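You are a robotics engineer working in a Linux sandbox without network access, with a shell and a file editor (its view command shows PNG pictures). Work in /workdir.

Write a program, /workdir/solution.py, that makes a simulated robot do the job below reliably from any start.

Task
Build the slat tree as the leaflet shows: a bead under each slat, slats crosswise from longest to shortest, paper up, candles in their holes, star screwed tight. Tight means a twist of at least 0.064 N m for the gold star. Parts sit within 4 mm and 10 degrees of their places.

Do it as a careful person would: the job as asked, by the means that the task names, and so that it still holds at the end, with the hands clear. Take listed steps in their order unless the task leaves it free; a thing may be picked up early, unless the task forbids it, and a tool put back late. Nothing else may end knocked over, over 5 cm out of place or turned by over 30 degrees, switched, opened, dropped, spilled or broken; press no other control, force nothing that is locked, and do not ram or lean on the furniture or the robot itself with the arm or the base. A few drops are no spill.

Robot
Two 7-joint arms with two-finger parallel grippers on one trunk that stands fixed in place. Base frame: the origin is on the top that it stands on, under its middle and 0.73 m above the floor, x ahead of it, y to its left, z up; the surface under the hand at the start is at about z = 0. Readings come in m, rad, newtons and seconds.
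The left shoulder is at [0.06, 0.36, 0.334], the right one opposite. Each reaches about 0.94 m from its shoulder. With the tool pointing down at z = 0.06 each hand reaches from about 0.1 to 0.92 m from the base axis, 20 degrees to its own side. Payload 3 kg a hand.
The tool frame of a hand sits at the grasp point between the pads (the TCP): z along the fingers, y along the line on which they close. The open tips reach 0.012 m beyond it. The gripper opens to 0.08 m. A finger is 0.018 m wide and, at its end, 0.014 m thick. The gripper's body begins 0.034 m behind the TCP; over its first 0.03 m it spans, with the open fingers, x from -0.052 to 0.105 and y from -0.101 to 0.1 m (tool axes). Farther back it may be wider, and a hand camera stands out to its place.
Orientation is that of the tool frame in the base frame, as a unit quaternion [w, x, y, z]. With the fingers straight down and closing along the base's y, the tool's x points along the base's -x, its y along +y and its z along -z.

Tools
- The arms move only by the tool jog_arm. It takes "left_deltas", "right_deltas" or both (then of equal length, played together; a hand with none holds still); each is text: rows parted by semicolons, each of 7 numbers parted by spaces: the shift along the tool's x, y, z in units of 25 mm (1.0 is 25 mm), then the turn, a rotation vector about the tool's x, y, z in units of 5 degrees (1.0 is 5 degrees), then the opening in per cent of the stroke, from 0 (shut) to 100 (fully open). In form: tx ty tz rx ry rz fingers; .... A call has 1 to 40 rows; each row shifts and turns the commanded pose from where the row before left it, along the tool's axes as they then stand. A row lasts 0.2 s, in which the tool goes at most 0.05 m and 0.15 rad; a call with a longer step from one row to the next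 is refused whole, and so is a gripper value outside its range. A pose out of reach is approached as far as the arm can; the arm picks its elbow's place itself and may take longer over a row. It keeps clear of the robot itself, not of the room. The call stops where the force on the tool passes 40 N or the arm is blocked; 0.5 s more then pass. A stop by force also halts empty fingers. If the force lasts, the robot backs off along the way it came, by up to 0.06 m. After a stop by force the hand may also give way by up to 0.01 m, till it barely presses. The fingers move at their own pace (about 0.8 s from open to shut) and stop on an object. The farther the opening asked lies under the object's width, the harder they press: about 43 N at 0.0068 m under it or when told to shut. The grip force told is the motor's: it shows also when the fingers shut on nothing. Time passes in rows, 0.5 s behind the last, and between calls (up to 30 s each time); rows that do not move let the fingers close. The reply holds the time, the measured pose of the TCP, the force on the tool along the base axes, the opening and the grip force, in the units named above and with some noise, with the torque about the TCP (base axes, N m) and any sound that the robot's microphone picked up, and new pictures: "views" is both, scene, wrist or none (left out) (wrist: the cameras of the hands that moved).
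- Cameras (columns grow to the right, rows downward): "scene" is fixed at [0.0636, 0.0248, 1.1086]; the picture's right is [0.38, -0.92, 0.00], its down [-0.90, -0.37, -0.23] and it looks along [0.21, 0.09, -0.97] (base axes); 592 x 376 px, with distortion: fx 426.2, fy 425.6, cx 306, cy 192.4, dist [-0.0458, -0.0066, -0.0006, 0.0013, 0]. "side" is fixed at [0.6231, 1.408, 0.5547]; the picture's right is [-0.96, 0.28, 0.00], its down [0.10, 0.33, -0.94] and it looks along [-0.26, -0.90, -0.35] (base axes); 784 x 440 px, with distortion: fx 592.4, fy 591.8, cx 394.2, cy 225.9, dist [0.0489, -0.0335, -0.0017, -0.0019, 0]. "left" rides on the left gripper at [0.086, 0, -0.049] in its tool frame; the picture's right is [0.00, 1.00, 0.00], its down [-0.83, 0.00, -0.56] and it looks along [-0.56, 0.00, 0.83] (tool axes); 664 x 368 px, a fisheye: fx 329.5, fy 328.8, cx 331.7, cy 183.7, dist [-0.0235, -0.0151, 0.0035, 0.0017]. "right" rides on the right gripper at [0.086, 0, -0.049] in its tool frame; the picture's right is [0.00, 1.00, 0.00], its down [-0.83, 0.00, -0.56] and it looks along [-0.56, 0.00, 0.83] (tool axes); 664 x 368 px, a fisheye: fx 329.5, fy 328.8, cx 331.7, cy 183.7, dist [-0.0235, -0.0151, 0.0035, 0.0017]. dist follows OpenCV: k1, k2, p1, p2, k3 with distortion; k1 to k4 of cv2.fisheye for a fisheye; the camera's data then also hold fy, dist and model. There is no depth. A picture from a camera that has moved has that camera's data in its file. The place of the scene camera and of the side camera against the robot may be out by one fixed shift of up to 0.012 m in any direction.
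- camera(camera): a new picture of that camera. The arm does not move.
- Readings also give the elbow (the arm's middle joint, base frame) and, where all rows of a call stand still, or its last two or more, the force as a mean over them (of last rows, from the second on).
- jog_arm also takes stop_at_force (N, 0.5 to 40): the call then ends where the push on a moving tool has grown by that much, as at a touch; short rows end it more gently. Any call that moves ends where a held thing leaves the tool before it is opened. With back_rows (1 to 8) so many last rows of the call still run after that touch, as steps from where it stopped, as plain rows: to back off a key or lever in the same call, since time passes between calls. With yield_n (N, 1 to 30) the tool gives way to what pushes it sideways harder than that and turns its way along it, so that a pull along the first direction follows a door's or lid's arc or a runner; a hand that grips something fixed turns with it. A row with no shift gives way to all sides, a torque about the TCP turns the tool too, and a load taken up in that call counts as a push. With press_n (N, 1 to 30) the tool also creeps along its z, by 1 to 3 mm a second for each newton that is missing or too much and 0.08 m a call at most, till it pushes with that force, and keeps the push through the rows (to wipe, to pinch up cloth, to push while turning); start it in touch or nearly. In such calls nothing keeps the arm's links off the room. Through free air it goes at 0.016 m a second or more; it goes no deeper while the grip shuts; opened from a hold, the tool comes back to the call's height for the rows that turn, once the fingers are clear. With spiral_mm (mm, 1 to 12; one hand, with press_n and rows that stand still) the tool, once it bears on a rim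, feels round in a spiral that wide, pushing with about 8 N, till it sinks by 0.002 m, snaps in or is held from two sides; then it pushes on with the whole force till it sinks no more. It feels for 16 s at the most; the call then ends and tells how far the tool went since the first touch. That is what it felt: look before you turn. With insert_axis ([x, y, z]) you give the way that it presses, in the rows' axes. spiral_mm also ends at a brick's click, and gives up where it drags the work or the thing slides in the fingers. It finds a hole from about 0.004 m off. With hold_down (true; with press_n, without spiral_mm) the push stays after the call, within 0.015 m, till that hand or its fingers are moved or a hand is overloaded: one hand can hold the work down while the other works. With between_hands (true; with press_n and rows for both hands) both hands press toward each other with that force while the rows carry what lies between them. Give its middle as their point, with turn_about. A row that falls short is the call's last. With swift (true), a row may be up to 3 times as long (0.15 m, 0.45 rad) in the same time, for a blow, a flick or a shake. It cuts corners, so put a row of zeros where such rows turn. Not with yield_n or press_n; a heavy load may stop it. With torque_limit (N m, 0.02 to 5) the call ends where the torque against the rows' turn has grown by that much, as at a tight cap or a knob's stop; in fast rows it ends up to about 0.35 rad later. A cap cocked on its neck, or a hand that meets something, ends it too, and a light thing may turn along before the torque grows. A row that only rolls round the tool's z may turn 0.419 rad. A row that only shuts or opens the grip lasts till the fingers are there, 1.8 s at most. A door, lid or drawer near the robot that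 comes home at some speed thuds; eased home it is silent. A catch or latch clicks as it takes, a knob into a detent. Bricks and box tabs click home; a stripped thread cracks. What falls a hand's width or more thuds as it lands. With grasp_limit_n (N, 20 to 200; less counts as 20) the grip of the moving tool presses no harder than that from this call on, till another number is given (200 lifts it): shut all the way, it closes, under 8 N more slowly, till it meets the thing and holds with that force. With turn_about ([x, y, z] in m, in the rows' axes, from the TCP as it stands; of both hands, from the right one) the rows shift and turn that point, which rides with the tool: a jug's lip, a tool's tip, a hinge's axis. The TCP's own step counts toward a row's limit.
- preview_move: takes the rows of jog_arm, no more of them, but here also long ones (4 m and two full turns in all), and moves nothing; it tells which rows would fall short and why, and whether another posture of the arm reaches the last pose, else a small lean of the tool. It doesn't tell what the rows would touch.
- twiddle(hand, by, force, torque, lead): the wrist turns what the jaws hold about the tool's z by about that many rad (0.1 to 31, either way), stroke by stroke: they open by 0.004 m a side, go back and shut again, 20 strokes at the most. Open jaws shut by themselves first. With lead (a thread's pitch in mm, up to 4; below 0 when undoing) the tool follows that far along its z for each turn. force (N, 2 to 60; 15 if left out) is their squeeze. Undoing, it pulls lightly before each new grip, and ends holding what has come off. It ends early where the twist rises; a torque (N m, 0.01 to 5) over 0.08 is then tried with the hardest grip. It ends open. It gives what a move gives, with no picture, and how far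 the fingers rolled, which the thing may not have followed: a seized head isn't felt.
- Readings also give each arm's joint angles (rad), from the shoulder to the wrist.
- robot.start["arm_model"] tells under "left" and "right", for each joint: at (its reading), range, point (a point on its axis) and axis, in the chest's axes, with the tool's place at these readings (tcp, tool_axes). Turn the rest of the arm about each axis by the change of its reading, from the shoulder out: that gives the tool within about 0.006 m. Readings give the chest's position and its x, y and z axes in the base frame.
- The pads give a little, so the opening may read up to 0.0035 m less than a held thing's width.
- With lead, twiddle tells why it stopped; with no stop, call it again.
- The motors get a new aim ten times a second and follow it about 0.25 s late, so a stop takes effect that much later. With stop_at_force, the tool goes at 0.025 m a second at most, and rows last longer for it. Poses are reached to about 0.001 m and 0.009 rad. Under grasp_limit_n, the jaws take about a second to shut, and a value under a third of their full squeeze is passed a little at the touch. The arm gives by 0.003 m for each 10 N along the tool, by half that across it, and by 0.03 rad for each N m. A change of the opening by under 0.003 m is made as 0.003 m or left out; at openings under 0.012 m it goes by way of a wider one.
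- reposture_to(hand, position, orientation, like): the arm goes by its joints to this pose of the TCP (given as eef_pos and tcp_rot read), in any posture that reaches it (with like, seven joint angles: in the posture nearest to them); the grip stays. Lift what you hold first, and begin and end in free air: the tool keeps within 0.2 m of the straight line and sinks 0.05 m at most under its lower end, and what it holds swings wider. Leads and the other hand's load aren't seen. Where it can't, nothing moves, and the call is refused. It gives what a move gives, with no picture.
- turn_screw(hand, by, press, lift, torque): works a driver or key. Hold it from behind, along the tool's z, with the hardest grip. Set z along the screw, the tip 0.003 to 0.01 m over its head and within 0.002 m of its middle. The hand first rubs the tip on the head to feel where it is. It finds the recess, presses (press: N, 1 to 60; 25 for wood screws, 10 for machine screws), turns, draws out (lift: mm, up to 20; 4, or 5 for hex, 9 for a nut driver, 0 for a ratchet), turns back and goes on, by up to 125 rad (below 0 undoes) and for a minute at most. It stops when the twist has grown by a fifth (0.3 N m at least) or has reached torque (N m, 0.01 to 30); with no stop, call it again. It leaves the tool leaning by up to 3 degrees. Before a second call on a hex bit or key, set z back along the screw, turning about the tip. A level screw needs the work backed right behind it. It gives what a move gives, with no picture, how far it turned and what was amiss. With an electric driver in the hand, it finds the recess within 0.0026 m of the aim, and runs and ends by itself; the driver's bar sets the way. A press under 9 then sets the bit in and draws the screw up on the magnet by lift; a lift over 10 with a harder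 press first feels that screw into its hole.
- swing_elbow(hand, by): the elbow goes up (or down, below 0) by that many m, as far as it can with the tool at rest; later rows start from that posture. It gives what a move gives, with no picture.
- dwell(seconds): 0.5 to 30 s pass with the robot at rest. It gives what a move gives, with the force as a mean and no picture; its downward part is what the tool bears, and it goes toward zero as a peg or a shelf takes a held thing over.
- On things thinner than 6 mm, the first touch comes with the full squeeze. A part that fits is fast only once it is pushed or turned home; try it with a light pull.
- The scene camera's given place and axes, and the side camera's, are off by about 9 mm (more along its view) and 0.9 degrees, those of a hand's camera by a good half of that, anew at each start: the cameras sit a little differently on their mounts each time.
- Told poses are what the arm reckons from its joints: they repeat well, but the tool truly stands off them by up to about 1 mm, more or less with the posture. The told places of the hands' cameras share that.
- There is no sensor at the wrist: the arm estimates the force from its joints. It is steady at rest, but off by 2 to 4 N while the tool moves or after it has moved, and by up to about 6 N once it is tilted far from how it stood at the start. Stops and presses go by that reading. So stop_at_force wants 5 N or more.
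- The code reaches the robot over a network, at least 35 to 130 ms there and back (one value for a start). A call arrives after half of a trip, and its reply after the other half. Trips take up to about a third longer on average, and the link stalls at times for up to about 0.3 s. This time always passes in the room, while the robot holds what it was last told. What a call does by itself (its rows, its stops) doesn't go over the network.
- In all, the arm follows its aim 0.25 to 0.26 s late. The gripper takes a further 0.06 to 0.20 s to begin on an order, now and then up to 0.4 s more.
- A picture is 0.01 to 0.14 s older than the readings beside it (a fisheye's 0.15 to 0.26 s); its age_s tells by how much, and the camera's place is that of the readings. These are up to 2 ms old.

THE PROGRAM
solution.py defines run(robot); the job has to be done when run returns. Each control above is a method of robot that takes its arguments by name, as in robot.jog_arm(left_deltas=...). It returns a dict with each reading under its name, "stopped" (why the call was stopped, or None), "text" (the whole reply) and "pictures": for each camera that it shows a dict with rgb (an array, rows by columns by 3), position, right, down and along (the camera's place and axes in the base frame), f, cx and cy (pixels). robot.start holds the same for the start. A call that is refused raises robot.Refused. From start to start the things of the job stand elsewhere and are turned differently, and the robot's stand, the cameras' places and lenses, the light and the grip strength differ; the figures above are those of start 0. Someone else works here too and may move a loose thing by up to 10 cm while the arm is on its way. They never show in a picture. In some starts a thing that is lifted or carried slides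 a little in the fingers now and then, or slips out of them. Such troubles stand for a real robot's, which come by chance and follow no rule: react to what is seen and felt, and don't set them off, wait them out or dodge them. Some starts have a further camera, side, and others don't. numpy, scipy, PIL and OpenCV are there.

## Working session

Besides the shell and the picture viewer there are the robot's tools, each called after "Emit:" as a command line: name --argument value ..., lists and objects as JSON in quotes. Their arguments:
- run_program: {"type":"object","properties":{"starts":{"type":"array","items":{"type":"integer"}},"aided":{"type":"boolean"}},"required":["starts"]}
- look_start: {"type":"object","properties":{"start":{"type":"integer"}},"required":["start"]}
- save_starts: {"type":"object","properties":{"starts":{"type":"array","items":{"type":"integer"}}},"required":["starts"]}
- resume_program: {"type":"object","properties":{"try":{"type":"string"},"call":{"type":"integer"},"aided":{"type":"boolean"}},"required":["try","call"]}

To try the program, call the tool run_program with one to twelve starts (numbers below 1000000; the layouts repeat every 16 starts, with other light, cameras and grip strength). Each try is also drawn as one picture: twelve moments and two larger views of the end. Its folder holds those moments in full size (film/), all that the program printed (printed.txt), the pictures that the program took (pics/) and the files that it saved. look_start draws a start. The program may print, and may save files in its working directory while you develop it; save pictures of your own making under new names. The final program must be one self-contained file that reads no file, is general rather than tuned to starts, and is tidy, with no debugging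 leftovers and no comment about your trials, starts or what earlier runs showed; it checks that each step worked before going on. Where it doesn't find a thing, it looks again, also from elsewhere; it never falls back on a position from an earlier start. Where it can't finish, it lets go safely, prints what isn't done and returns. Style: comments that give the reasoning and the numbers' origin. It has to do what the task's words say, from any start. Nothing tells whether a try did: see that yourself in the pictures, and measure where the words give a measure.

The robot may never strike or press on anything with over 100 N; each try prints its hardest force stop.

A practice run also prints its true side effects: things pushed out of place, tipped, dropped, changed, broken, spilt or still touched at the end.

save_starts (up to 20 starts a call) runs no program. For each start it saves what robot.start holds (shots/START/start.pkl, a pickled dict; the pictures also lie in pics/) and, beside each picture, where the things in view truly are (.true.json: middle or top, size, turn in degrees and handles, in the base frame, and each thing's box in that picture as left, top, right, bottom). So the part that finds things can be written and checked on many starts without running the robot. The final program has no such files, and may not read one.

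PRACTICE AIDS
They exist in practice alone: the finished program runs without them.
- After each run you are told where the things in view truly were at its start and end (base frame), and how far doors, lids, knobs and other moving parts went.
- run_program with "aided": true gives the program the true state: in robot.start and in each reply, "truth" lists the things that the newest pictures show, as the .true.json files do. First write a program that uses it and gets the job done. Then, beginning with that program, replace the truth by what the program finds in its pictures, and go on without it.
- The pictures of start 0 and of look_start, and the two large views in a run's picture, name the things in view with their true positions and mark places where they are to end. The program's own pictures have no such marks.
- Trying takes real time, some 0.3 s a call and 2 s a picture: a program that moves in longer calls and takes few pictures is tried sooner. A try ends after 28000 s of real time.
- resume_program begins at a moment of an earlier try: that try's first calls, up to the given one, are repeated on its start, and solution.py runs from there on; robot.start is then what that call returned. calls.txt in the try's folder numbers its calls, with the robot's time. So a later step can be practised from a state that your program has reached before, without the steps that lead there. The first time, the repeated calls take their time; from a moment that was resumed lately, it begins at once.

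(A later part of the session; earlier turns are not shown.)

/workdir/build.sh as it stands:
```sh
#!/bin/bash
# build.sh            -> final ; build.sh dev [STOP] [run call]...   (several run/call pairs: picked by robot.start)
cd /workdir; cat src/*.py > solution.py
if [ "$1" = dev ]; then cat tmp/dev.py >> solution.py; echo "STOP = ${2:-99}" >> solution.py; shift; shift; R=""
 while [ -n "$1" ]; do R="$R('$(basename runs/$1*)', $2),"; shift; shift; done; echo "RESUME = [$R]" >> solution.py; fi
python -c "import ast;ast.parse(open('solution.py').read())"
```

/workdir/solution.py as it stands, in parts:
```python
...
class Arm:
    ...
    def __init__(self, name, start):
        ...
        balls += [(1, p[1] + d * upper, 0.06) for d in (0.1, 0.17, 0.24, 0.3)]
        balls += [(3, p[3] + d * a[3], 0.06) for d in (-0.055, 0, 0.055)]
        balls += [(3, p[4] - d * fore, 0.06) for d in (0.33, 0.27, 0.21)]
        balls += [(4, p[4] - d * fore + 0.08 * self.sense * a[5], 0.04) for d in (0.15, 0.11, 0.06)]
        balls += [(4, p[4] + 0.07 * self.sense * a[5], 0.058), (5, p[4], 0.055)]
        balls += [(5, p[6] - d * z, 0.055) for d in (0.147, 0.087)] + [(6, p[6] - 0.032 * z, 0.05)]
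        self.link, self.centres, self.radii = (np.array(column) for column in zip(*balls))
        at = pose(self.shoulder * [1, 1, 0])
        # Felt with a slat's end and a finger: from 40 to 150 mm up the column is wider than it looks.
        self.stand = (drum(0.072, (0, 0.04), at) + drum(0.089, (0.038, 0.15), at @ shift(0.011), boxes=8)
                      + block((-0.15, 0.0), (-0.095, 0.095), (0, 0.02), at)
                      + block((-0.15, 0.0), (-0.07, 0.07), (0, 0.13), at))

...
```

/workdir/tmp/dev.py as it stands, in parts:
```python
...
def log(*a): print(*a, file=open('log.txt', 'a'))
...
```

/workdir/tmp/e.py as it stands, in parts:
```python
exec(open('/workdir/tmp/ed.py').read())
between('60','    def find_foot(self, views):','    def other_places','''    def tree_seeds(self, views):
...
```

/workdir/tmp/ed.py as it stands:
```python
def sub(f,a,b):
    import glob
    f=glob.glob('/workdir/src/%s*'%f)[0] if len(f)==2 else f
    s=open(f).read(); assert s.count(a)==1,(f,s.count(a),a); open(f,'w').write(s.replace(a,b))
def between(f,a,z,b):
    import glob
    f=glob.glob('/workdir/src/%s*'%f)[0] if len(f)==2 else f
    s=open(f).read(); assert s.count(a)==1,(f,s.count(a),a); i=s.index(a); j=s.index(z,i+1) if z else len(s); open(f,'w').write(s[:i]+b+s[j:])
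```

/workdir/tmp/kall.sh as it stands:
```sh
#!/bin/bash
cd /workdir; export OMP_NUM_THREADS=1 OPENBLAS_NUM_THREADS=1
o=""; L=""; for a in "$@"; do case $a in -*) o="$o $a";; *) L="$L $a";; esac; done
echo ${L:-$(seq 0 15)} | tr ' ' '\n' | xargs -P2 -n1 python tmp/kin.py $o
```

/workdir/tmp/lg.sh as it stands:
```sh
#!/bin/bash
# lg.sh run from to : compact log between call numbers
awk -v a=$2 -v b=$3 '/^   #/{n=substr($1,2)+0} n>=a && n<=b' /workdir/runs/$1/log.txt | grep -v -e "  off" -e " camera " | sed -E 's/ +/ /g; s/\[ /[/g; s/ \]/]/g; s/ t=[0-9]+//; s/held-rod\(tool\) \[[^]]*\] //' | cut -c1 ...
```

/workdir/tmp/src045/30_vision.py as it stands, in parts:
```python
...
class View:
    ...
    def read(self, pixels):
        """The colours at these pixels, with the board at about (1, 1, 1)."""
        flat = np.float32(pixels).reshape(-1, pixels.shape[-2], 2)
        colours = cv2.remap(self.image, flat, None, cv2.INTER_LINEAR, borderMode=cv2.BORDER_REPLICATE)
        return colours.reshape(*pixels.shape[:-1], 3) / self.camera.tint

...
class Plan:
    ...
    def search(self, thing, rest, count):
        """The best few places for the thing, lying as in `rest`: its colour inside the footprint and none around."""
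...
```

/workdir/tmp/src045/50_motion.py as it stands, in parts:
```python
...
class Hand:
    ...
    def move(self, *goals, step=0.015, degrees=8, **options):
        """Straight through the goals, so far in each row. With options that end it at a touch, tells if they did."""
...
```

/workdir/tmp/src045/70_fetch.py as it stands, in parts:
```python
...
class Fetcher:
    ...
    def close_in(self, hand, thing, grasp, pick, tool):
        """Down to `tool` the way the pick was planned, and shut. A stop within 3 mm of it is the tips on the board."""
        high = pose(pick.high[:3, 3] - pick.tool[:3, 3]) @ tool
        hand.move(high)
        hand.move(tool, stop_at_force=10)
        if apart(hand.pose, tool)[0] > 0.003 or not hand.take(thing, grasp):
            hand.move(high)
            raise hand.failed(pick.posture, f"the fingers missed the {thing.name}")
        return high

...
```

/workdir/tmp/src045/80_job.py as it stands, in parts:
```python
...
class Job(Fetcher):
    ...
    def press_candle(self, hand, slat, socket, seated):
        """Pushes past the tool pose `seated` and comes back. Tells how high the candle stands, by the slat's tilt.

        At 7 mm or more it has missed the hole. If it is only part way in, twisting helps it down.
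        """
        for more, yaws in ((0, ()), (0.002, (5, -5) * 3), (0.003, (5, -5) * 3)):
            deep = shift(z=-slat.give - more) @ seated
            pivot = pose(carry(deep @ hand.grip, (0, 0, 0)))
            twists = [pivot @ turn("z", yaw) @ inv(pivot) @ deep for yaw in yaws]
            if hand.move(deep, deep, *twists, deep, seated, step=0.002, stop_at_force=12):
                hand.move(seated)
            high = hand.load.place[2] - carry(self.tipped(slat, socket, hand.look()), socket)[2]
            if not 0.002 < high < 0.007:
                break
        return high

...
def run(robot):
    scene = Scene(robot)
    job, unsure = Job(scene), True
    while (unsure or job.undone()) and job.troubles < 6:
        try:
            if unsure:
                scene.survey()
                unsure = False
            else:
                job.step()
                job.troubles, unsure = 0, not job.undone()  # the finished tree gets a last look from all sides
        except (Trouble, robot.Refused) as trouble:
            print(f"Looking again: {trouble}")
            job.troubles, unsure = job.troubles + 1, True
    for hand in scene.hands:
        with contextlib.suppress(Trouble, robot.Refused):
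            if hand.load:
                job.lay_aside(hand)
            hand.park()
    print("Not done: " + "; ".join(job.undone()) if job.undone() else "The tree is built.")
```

```bash
cd /workdir && sed -n 388,500p runs/045_start328/log.txt | grep -v -e "  off" -e " camera " -e "fit candle" -e "fit .*slat" -e "fit rack" -e "fit star" | sed -E 's/ +/ /g' | cut -c1-130 | awk '/way bead .* None/{c++; next} {if(c) print "   (" c " x way bead None)"; c=0; print}' | grep -v "repo [lr] t=.*\(4[0-9][0-9]\|3[0-9][0-9]\|5[0-9][0-9]\)\.[0-9]*\] F" | head -70; grep STEP runs/045_start328/log.txt | head -8; cat src/10_geometry.py | sed -n 60,132p
```

```text
 surveyed 75s missing [] 1 0
STEP 1 0 call 178 t=470 real 1555 cpu 511
   (2 x way bead None)
 == unblock
   (7 x way bead None)
 way bead 6.0s left cost 16.8 grasp 2.9 lean 26 yaw 59
   (6 x way bead None)
 way bead 3.2s right cost 12.9 grasp 0.0 lean 0 yaw 164
 way bead 2.9s right cost 15.2 grasp 0.6 lean 0 yaw 14
   (3 x way bead None)
 way bead 2.1s right cost 17.9 grasp 2.5 lean 38 yaw -31
 way bead 3.0s left cost 16.4 grasp 1.6 lean 15 yaw 89
 way bead 2.3s right cost 12.6 grasp 0.0 lean 0 yaw 164
 way bead 1.1s right cost 12.6 grasp 0.0 lean 0 yaw 59
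 way bead 4.5s left cost 21.6 grasp 2.9 lean 26 yaw 59
   (1 x way bead None)
 way bead 3.0s right cost 14.1 grasp 1.1 lean 8 yaw 29
 way bead 2.7s left cost 18.1 grasp 4.2 lean 45 yaw 74
 TROUBLE the bead is out of both hands' reach
 #180 repo r t=504 [ 400.1 -330.2 540. ] F [ 2.9 -0.5 1.5] Tz 0.12 gap 43.2 
 #195 repo r t=529 [ 500.3 -320.9 560. ] F [ 0.4 -0.3 -1.2] Tz -0.13 gap 43.2 
 tree 8 0.89/6.17 [309.2 280.9 9.8] h-0.4 tilt 0.06 
 fit bead True 0.98/6.18 [224.3 163.1 17.9] h-127.1 ERR [0.3 1.1 0.9] tilt 4/0
 fit bead True 0.97/6.00 [214.1 106.1 17.2] h174.2 ERR [0.1 1.1 0.2] tilt 5/0
 fit bead True 0.95/7.41 [215. 312.2 19. ] h-15.9 ERR [1. 1.2 2. ] tilt 1/0
 fit bead True 0.98/3.72 [ 284.9 -166.7 12.9] h0.2 ERR [-0.1 0.3 -0.1] tilt 39/36
 fit bead True 0.98/5.00 [ 221.5 -102.1 15.6] h153.4 ERR [-0.5 -0.1 -1.4] tilt 5/0
 surveyed 77s missing [] 1 0
STEP 1 0 call 208 t=550 real 1794 cpu 638
   (1 x way bead None)
 way bead 2.0s right cost 20.8 grasp 4.7 lean 8 yaw 133
 #209 repo r t=561 [192.6 214. 200. ] F [1.6 0.4 1.6] Tz 0.04 gap 43.2 
 #210 repo r t=563 [215. 311.9 85. ] F [ 0.9 -0.3 1.2] Tz 0.15 gap 43.2 
 fit bead True 0.98/1.00 [214.7 311.9 17.8] h-10.7 ERR [0.7 0.9 0.8] tilt 1/0
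 #213 jog_ r t=564 [215.1 311.2 85.2] F [-0.5 -0.3 -0.8] Tz -0.01 gap 43.2 
 #214 jog_ r t=568 [214.4 310.9 24. ] F [ 1.7 -2.1 1.9] Tz 0.05 gap 43.2 stop_=10 
 #215 jog_ r t=569 [214.3 310.9 24. ] F [ 1.6 -2.1 1.9] Tz 0.06 gap 29.1 
 #216 jog_ r t=570 [214.6 310.9 85. ] F [1.8 1.3 0.9] Tz -0.06 gap 29.1 
 == lay_aside
 way bead 1.7s right cost 11.4 grasp 0.0 lean 0 yaw 135
 #217 repo r t=574 [214.1 310.9 105.1] F [ 1.9 -0.2 2.5] Tz -0.01 gap 29.1 
 #218 repo r t=576 [192.1 214.3 199.8] F [ 1.7 -0.2 -0.5] Tz 0.06 gap 29.1 
 #219 repo r t=579 [229.1 9.8 76. ] F [-0.1 -0.3 1. ] Tz 0.12 gap 29.1 
 #220 jog_ r t=582 [229.4 9.3 26. ] F [0. 0.8 1.4] Tz 0.01 gap 29.1 stop_=6 
 #221 jog_ r t=583 [229.5 9.2 26. ] F [-1.7 2.8 2.2] Tz -0.04 gap 43.2 
 #222 jog_ r t=584 [229.4 8.2 74.5] F [2.3 2.1 0.1] Tz -0.09 gap 43.2 
 way bead 1.7s right cost 12.3 grasp 0.0 lean 0 yaw 3
 way bead 1.2s right cost 11.9 grasp 0.0 lean 0 yaw 47
 way star 0.8s right cost 15.4 grasp 3.0 lean 13 yaw -157
 way 140 mm slat 5.6s left cost 14.1 grasp 1.0 lean 15 yaw 90
 way 230 mm slat 11.1s left cost 6.1 grasp 1.0 lean 15 yaw 90
 #223 repo r t=601 [271.7 99.2 200.6] F [1. 0.1 0. ] Tz -0.08 gap 43.2 
 #225 jog_ l t=604 [-240.2 740.1 419.8] F [-0.3 0.4 -2.1] Tz -0.05 gap 42.9 
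 #227 repo l t=609 [324.6 561.5 84.5] F [ 0.7 -1. 0.2] Tz -0.02 gap 42.9 
 #230 jog_ l t=610 [324.6 561.4 84.4] F [ 1.1 -1.1 0.2] Tz -0.03 gap 42.9 
STEP 0 0 call 61 t=131 real 559 cpu 71
STEP 0 0 call 99 t=246 real 925 cpu 203
STEP 1 0 call 117 t=306 real 1078 cpu 266
STEP 1 0 call 148 t=389 real 1317 cpu 387
STEP 1 0 call 178 t=470 real 1555 cpu 511
STEP 1 0 call 208 t=550 real 1794 cpu 638
STEP 2 0 call 244 t=632 real 1915 cpu 663
STEP 3 0 call 266 t=669 real 1966 cpu 667
def wrap(degrees, period=360):
    return (degrees + period / 2) % period - period / 2


def pointing(position, axis):
    """A pose whose z is `axis`, reached from upright by the shortest turn."""
    across = np.cross(UP, axis)
    across = unit(across) if norm(across) > 1e-9 else np.array([1.0, 0, 0])
    return twist(np.r_[position, across * np.radians(angle(UP, axis))])


def block(x, y, z, T=np.eye(4)):
    """A solid is a list of boxes (pose, half sizes). This one spans the ranges x, y and z of T."""
    low, high = np.array([x, y, z], float).T
    return [(T @ pose((low + high) / 2), (high - low) / 2)]


def drum(radius, z, T=np.eye(4), boxes=4):
    """A cylinder, as the polygon that some crossed boxes make."""
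    side = radius * np.tan(np.pi / (2 * boxes))
    return [block((-radius, radius), (-side, side), z, T @ turn("z", 180 * i / boxes))[0] for i in range(boxes)]


def moved(T, solid):
    return [(T @ frame, half) for frame, half in solid]


def grown(solid, by):
    return [(frame, half + by) for frame, half in solid]


def stacked(solid):
    return np.array([box[0] for box in solid]), np.array([box[1] for box in solid])


def ball_gaps(centres, radii, solid):
    """Least distance from a solid of each set of balls; centres is (sets, balls, 3)."""
    poses, halves = stacked(solid)
    local = np.einsum("nsmi,mij->nsmj", centres[:, :, None] - poses[:, :3, 3], poses[:, :3, :3], optimize=True)
    return (norm(np.maximum(np.abs(local) - halves, 0), axis=-1) - radii[:, None]).min(axis=(1, 2))


def solid_gaps(poses, body, solid, far=0.04):
    """Least distance (at most `far`) from a solid of `body` at each pose, by separating axes."""
    gaps = np.full(len(poses), far)
    if not (solid and body and len(poses)):
        return gaps
    (own, own_half), (other, other_half) = stacked(body), stacked(solid)
    own = poses[:, None] @ own
    offset = np.einsum("nbmi,mij->nbmj", own[:, :, None, :3, 3] - other[:, :3, 3], other[:, :3, :3], optimize=True)
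    rough = norm(np.maximum(np.abs(offset) - other_half, 0), axis=-1) - norm(own_half, axis=1)[:, None]
    n, b, m = np.nonzero(rough < far)
    if len(n):
        A, B = own[n, b, :3, :3].transpose(0, 2, 1), other[m, :3, :3].transpose(0, 2, 1)
        crossed = np.cross(A[:, :, None], B[:, None]).reshape(-1, 9, 3)
        axes = unit(np.concatenate([A, B, crossed + 1e-9], axis=1))
        spans = [(np.abs(axes @ M.transpose(0, 2, 1)) * half[:, None]).sum(-1)
                 for M, half in ((A, own_half[b]), (B, other_half[m]))]
        between = np.abs((axes * (own[n, b, :3, 3] - other[m, :3, 3])[:, None]).sum(-1))
        np.minimum.at(gaps, n, (between - spans[0] - spans[1]).max(axis=1))
    return gaps


def hidden(eye, points, solid):
    """Which points lie behind (or in) a solid, seen from `eye`."""
    if not solid or not len(points):
        return np.zeros(len(points), bool)
    poses, halves = stacked(solid)
    start = np.einsum("mi,mij->mj", eye - poses[:, :3, 3], poses[:, :3, :3])[:, :, None]
    way = poses[:, :3, :3].transpose(0, 2, 1) @ (points - eye).T + 1e-12
    a, b = (-halves[:, :, None] - start) / way, (halves[:, :, None] - start) / way
    enters, leaves = np.minimum(a, b).max(1), np.maximum(a, b).min(1)
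    return ((enters < leaves) & (enters < 1) & (leaves > 0)).any(axis=0)
```

```bash
cd /workdir && python - <<'E'
import glob,re
for f in sorted(glob.glob('runs/04[145]_start*/log.txt')):
    L=open(f).read().split('\n'); cur=[]; out=[]; lit=0
    for l in L:
        if l.startswith('STEP'): lit=int(l.split()[2]); cur=[]
        if 'stop_=12' in l: cur.append('S' if 'STOP' in l else 'p')
        m=re.search(r'pressed (\S+)',l)
        if m:
            if len(cur)>1 or 'S' in cur: out.append('c%d:%s=%s'%(lit,''.join(cur),m.group(1)))
            cur=[]
    if out: print(f.split('/')[1],*out)
E
tmp/lg.sh 045_start326 494 514 170; tmp/lg.sh 045_start327 380 460 170 | grep -B12 -A8 "pressed 1.5" | head -40
```

```text
041_start48 c0:S=9.2 c3:pSp=4.6 c3:pp=-3.2
041_start49 c0:S=10.6
041_start52 c1:S=-0.5 c2:S=10.7 c2:Spp=-0.1 c4:S=9.9
041_start54 c0:pp=-2.2 c5:S=7.3 c5:pSS=6.4
041_start55 c2:Sp=1.9 c3:S=11.6 c3:S=10.4
041_start58 c0:Sp=-1.1
044_start106 c0:pp=-0.2
044_start107 c0:S=8.1
044_start108 c0:ppp=1.3
045_start321 c3:S=9.1
045_start323 c4:pS=0.2
045_start324 c4:SS=1.1
045_start326 c2:Sp=0.4
045_start333 c0:ppS=2.0 c1:pS=-0.1 c3:S=9.5
 #494 jog_ r [352.1 -16.4 43.9] F [-0.9 -0.7 0.7] Tz 0.15 gap 10.0 
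 #495 jog_ r [353.6 -17.2 104.7] F [-0.1 0.1 -1.2] Tz -0.04 gap 10.0 
 #496 repo r [390.8 191.3 172.] F [-0.6 0.2 -1.7] Tz 0.09 gap 10.0 
 #497 repo r [391.2 190.3 152.3] F [0.6 -0.8 -0.1] Tz 0.21 gap 10.0 
 fit candle True 0.93/0.54 [388.7 191.6 117.9] h-176.6 ERR [1.9 -1. 0.4] tilt 3/0
 tree 1 0.74/0.19 [310.9 230.5 9.7] h-26.6 tilt 0.03 grip [9.7 -0.2 33.6]
 #500 jog_ r [392.3 198. 140.5] F [-0.6 0.4 -0.5] Tz 0.30 gap 10.0 
 #501 jog_ r [393.3 197.7 130.3] F [-0.1 0.3 1.] Tz 0.30 gap 10.0 
 fit 200 mm slat True 0.88/0.37 [310. 230.7 93.5] h153.2 ERR [1. -0.3 0.5] tilt 2/3 yaw 0.2
 #504 jog_ r [392.4 197.9 140.2] F [0.2 -0.2 -1.8] Tz 0.10 gap 10.0 
 felt foot [1.4 0.8 0.2] hole [-0.5 -0.6 -0.3]
 #505 jog_ r [387.5 190.7 138.3] F [-1. 1.3 0.] Tz 0.25 gap 10.0 
 #506 jog_ r [390.1 189.8 122.1] F [2.1 0.3 1.] Tz 0.17 gap 10.0 stop_=12 STOP stopped in row 13 (right hand): the force on the tool changed by as much as was asked; the 
 #507 jog_ r [387.5 190.4 123.6] F [3.2 0.1 -0.3] Tz 0.11 gap 10.0 
 fit 200 mm slat True 0.94/0.37 [309.6 230.7 93.4] h152.9 ERR [0.6 -0.3 -0.6] tilt 4/4 yaw -0.1
 #510 jog_ r [386.5 191.3 123.5] F [2.4 -0.8 0.] Tz 0.08 gap 10.0 stop_=12 
 fit 200 mm slat True 0.87/0.38 [309.3 230.5 93.5] h153.1 ERR [0.3 -0.5 0.5] tilt 0/0 yaw 0.1
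 pressed 0.4
 #513 jog_ r [385.4 191.3 123.5] F [1. 0.7 -0.1] Tz 0.15 gap 24.0 
 #514 jog_ r [385.2 190.8 153.] F [-0.3 -0.4 -0.4] Tz -0.05 gap 24.0 stop_=20 
 #385 repo r [278.3 243.2 199.5] F [1.5 -1.6 -3.2] Tz 0.14 gap 10.0 
 #386 repo r [278.2 243.4 152.] F [0.5 1.3 -1.6] Tz 0.03 gap 10.0 
 fit candle True 0.92/0.72 [282.4 245.9 116.5] h-110.2 ERR [2.5 2.8 -0.] tilt 3/1
 tree 1 0.78/0.19 [358.5 279.6 10.2] h24.4 tilt 0.01 grip [9.5 -0.4 35.2]
 #389 jog_ r [281.8 235.1 140.7] F [-1.2 -0.1 -0.7] Tz 0.12 gap 10.0 
 #390 jog_ r [280.8 235.1 130.8] F [0.1 -0.2 0.8] Tz 0.07 gap 10.0 
 fit 200 mm slat True 0.97/0.45 [359.3 279.7 93.8] h24.6 ERR [0.3 0.7 0.8] tilt 3/3 yaw -0.4
 #393 jog_ r [280.8 235.7 140.9] F [-0.5 0.1 -4.4] Tz 0.02 gap 10.0 
 felt foot [-0.9 0.5 0.2] hole [-0.4 0. 0.1]
 #394 jog_ r [277.3 241.2 139.3] F [0.1 0.3 -2.3] Tz 0.02 gap 10.0 
 #395 jog_ r [277.8 241.5 125.3] F [-0.6 -0.6 -2.3] Tz -0.03 gap 10.0 stop_=12 
 fit 200 mm slat True 0.96/0.33 [359.7 279.8 93.9] h24.7 ERR [0.7 0.8 0.9] tilt 1/0 yaw -0.3
 pressed 1.5
 #398 jog_ r [277.8 241.4 125.1] F [-0.4 -0.7 -2.1] Tz 0.02 gap 24.0 
 #399 jog_ r [277.5 241. 155.1] F [-0.1 -0.4 -4.1] Tz 0.05 gap 24.0 stop_=20 
 tree 1 0.76/0.27 [358.5 279.6 10.] h24.8 tilt 0.02 
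 fit candle True 0.94/0.80 [279.6 242.9 89.9] h24.9 ERR [-0.4 1. 0.4] tilt 0/0
STEP 12 3 call 401 real 1785 cpu 184
 way candle 3.1s left cost 4.5 grasp 0.0 lean 22 yaw -60
 way candle 3.2s left cost 4.5 grasp 0.0 lean 22 yaw -60
 #402 repo r [243.6 147.9 199.7] F [0. 0.8 -2.6] Tz 0.03 gap 24.0 
```

```bash
cd /workdir && grep -l -i crack runs/04[45]_start*/log.txt; python - <<'E'
exec(open('tmp/ed.py').read())
sub('70','''        hand.move(tool, stop_at_force=10)
''','''        hand.move(tool, step=0.0025, stop_at_force=10)  # short rows, since a finger may land on something hard
''')
sub('80','if not 0.002 < high < 0.007:','if not 0.0012 < high < 0.007:')
sub('80','At 7 mm or more it has missed the hole. If it is only part way in, twisting helps it down.','At 7 mm or more it has missed the hole. If it is only part way in, twisting helps it down;\n        under 1.2 mm the tilt is too slight to tell.')
sub('80','job.troubles < 6','job.troubles < 8')
E
awk 'length>120' src/*.py; ls runs/045_start333/film
```

```text
00_0s.png
01_35s.png
02_98s.png
03_176s.png
04_243s.png
05_340s.png
06_467s.png
07_643s.png
08_837s.png
09_1035s.png
10_1214s.png
11_1388s.png
```

View /workdir/runs/045_start333/film.png

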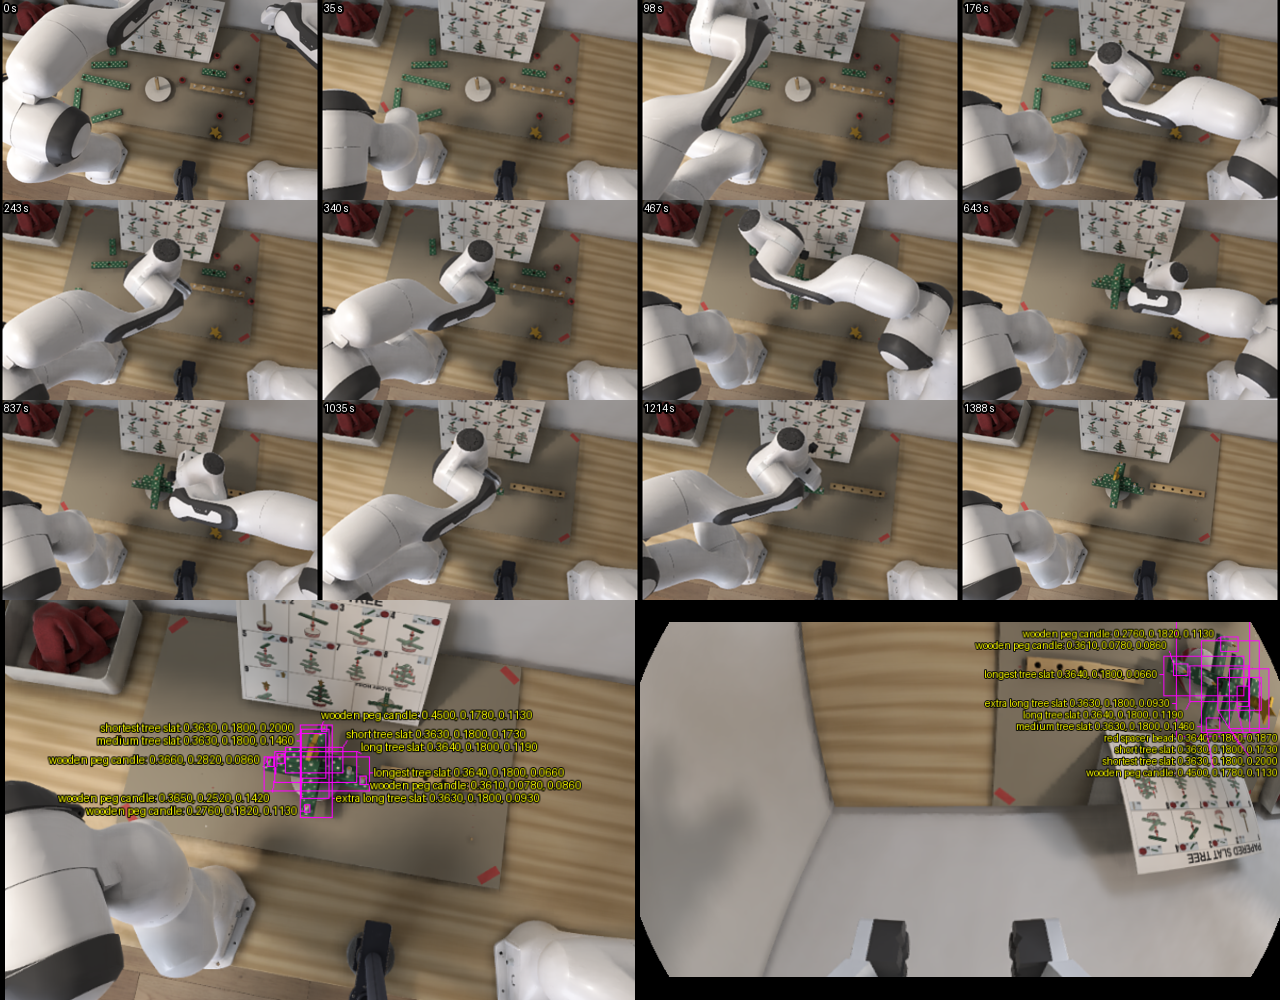

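```bash
cd /workdir && python - <<'E'
exec(open('tmp/ed.py').read())
sub('40',"# Felt with a slat's end and a finger: from 40 to 150 mm up the column is wider than it looks.","# The column, measured by touch: from 40 to 150 mm up it is wider than it looks.")
E
sed -n 1,59p src/10_geometry.py; ./build.sh; python -m pyflakes solution.py 2>&1 | head; grep -n -i -E "\b(start [0-9]|trial|run [0-9]|earlier|debug|truth|layout|open\()" solution.py; wc solution.py; (time tmp/kall.sh 10 15) 2>&1 | tail -6
```

```text
# ---------------------------------------------------------------------------------------------
# Poses (4 x 4, or stacks of them) and solids
# ---------------------------------------------------------------------------------------------

def unit(v):
    v = np.asarray(v, float)
    return v / (np.linalg.norm(v, axis=-1, keepdims=True) + 1e-12)


def pose(position=(0, 0, 0), rotation=np.eye(3)):
    T = np.eye(4)
    T[:3, :3], T[:3, 3] = rotation, position
    return T


def shift(x=0.0, y=0.0, z=0.0):
    return pose((x, y, z))


def turn(axis, degrees):
    """Rotation about "x", "y" or "z"."""
    return pose(rotation=Rotation.from_euler(axis, degrees, degrees=True).as_matrix())


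def twist(v):
    """Pose from a shift and a rotation vector."""
    return pose(v[:3], Rotation.from_rotvec(v[3:6]).as_matrix())


def rotvec(R):
    return Rotation.from_matrix(R[..., :3, :3]).as_rotvec()


def carry(T, points):
    return np.asarray(points) @ T[:3, :3].T + T[:3, 3]


def blend(A, B, share):
    """The pose that lies `share` of the way from A to B."""
    step = Rotation.from_rotvec(share * rotvec(A[:3, :3].T @ B[:3, :3])).as_matrix()
    return pose(A[:3, 3] + share * (B[:3, 3] - A[:3, 3]), A[:3, :3] @ step)


def apart(A, B):
    """Distance (m) and angle (degrees) between two poses."""
    return norm(A[:3, 3] - B[:3, 3]), np.degrees(norm(rotvec(A[:3, :3].T @ B[:3, :3])))


def heading(T):
    """Direction of a pose's x axis about the vertical, in degrees."""
    return np.degrees(np.arctan2(T[1, 0], T[0, 0]))


def angle(a, b):
    return np.degrees(np.arccos(np.clip(unit(a) @ unit(b), -1, 1)))


python3.13: No module named pyflakes
  2205  14375 117648 solution.py
15 t=810 cpu=87 take 230 mm slat r lean 30 cost 4.4|take star l lean 17 cost 13.0|== laid star [-280.47 -209.36 12.32]|== hand_over star
10 t=908 cpu=186 == laid star [-249.98 -180.03 12.25]|== swivel 30 at 0|== swivel -60 at 2|== swivel 90 at 4|== swivel -60 at 6|== hand_over star

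real	3m59.204s
user	4m28.955s
sys	0m5.:00s
```

```bash
cd /workdir && ./build.sh && rm -rf tmp/src046 && cp -r src tmp/src046 && tail -5 solution.py
```

```text
        with contextlib.suppress(Trouble, robot.Refused):
            if hand.load:
                job.lay_aside(hand)
            hand.park()
    print("Not done: " + "; ".join(job.undone()) if job.undone() else "The tree is built.")
```

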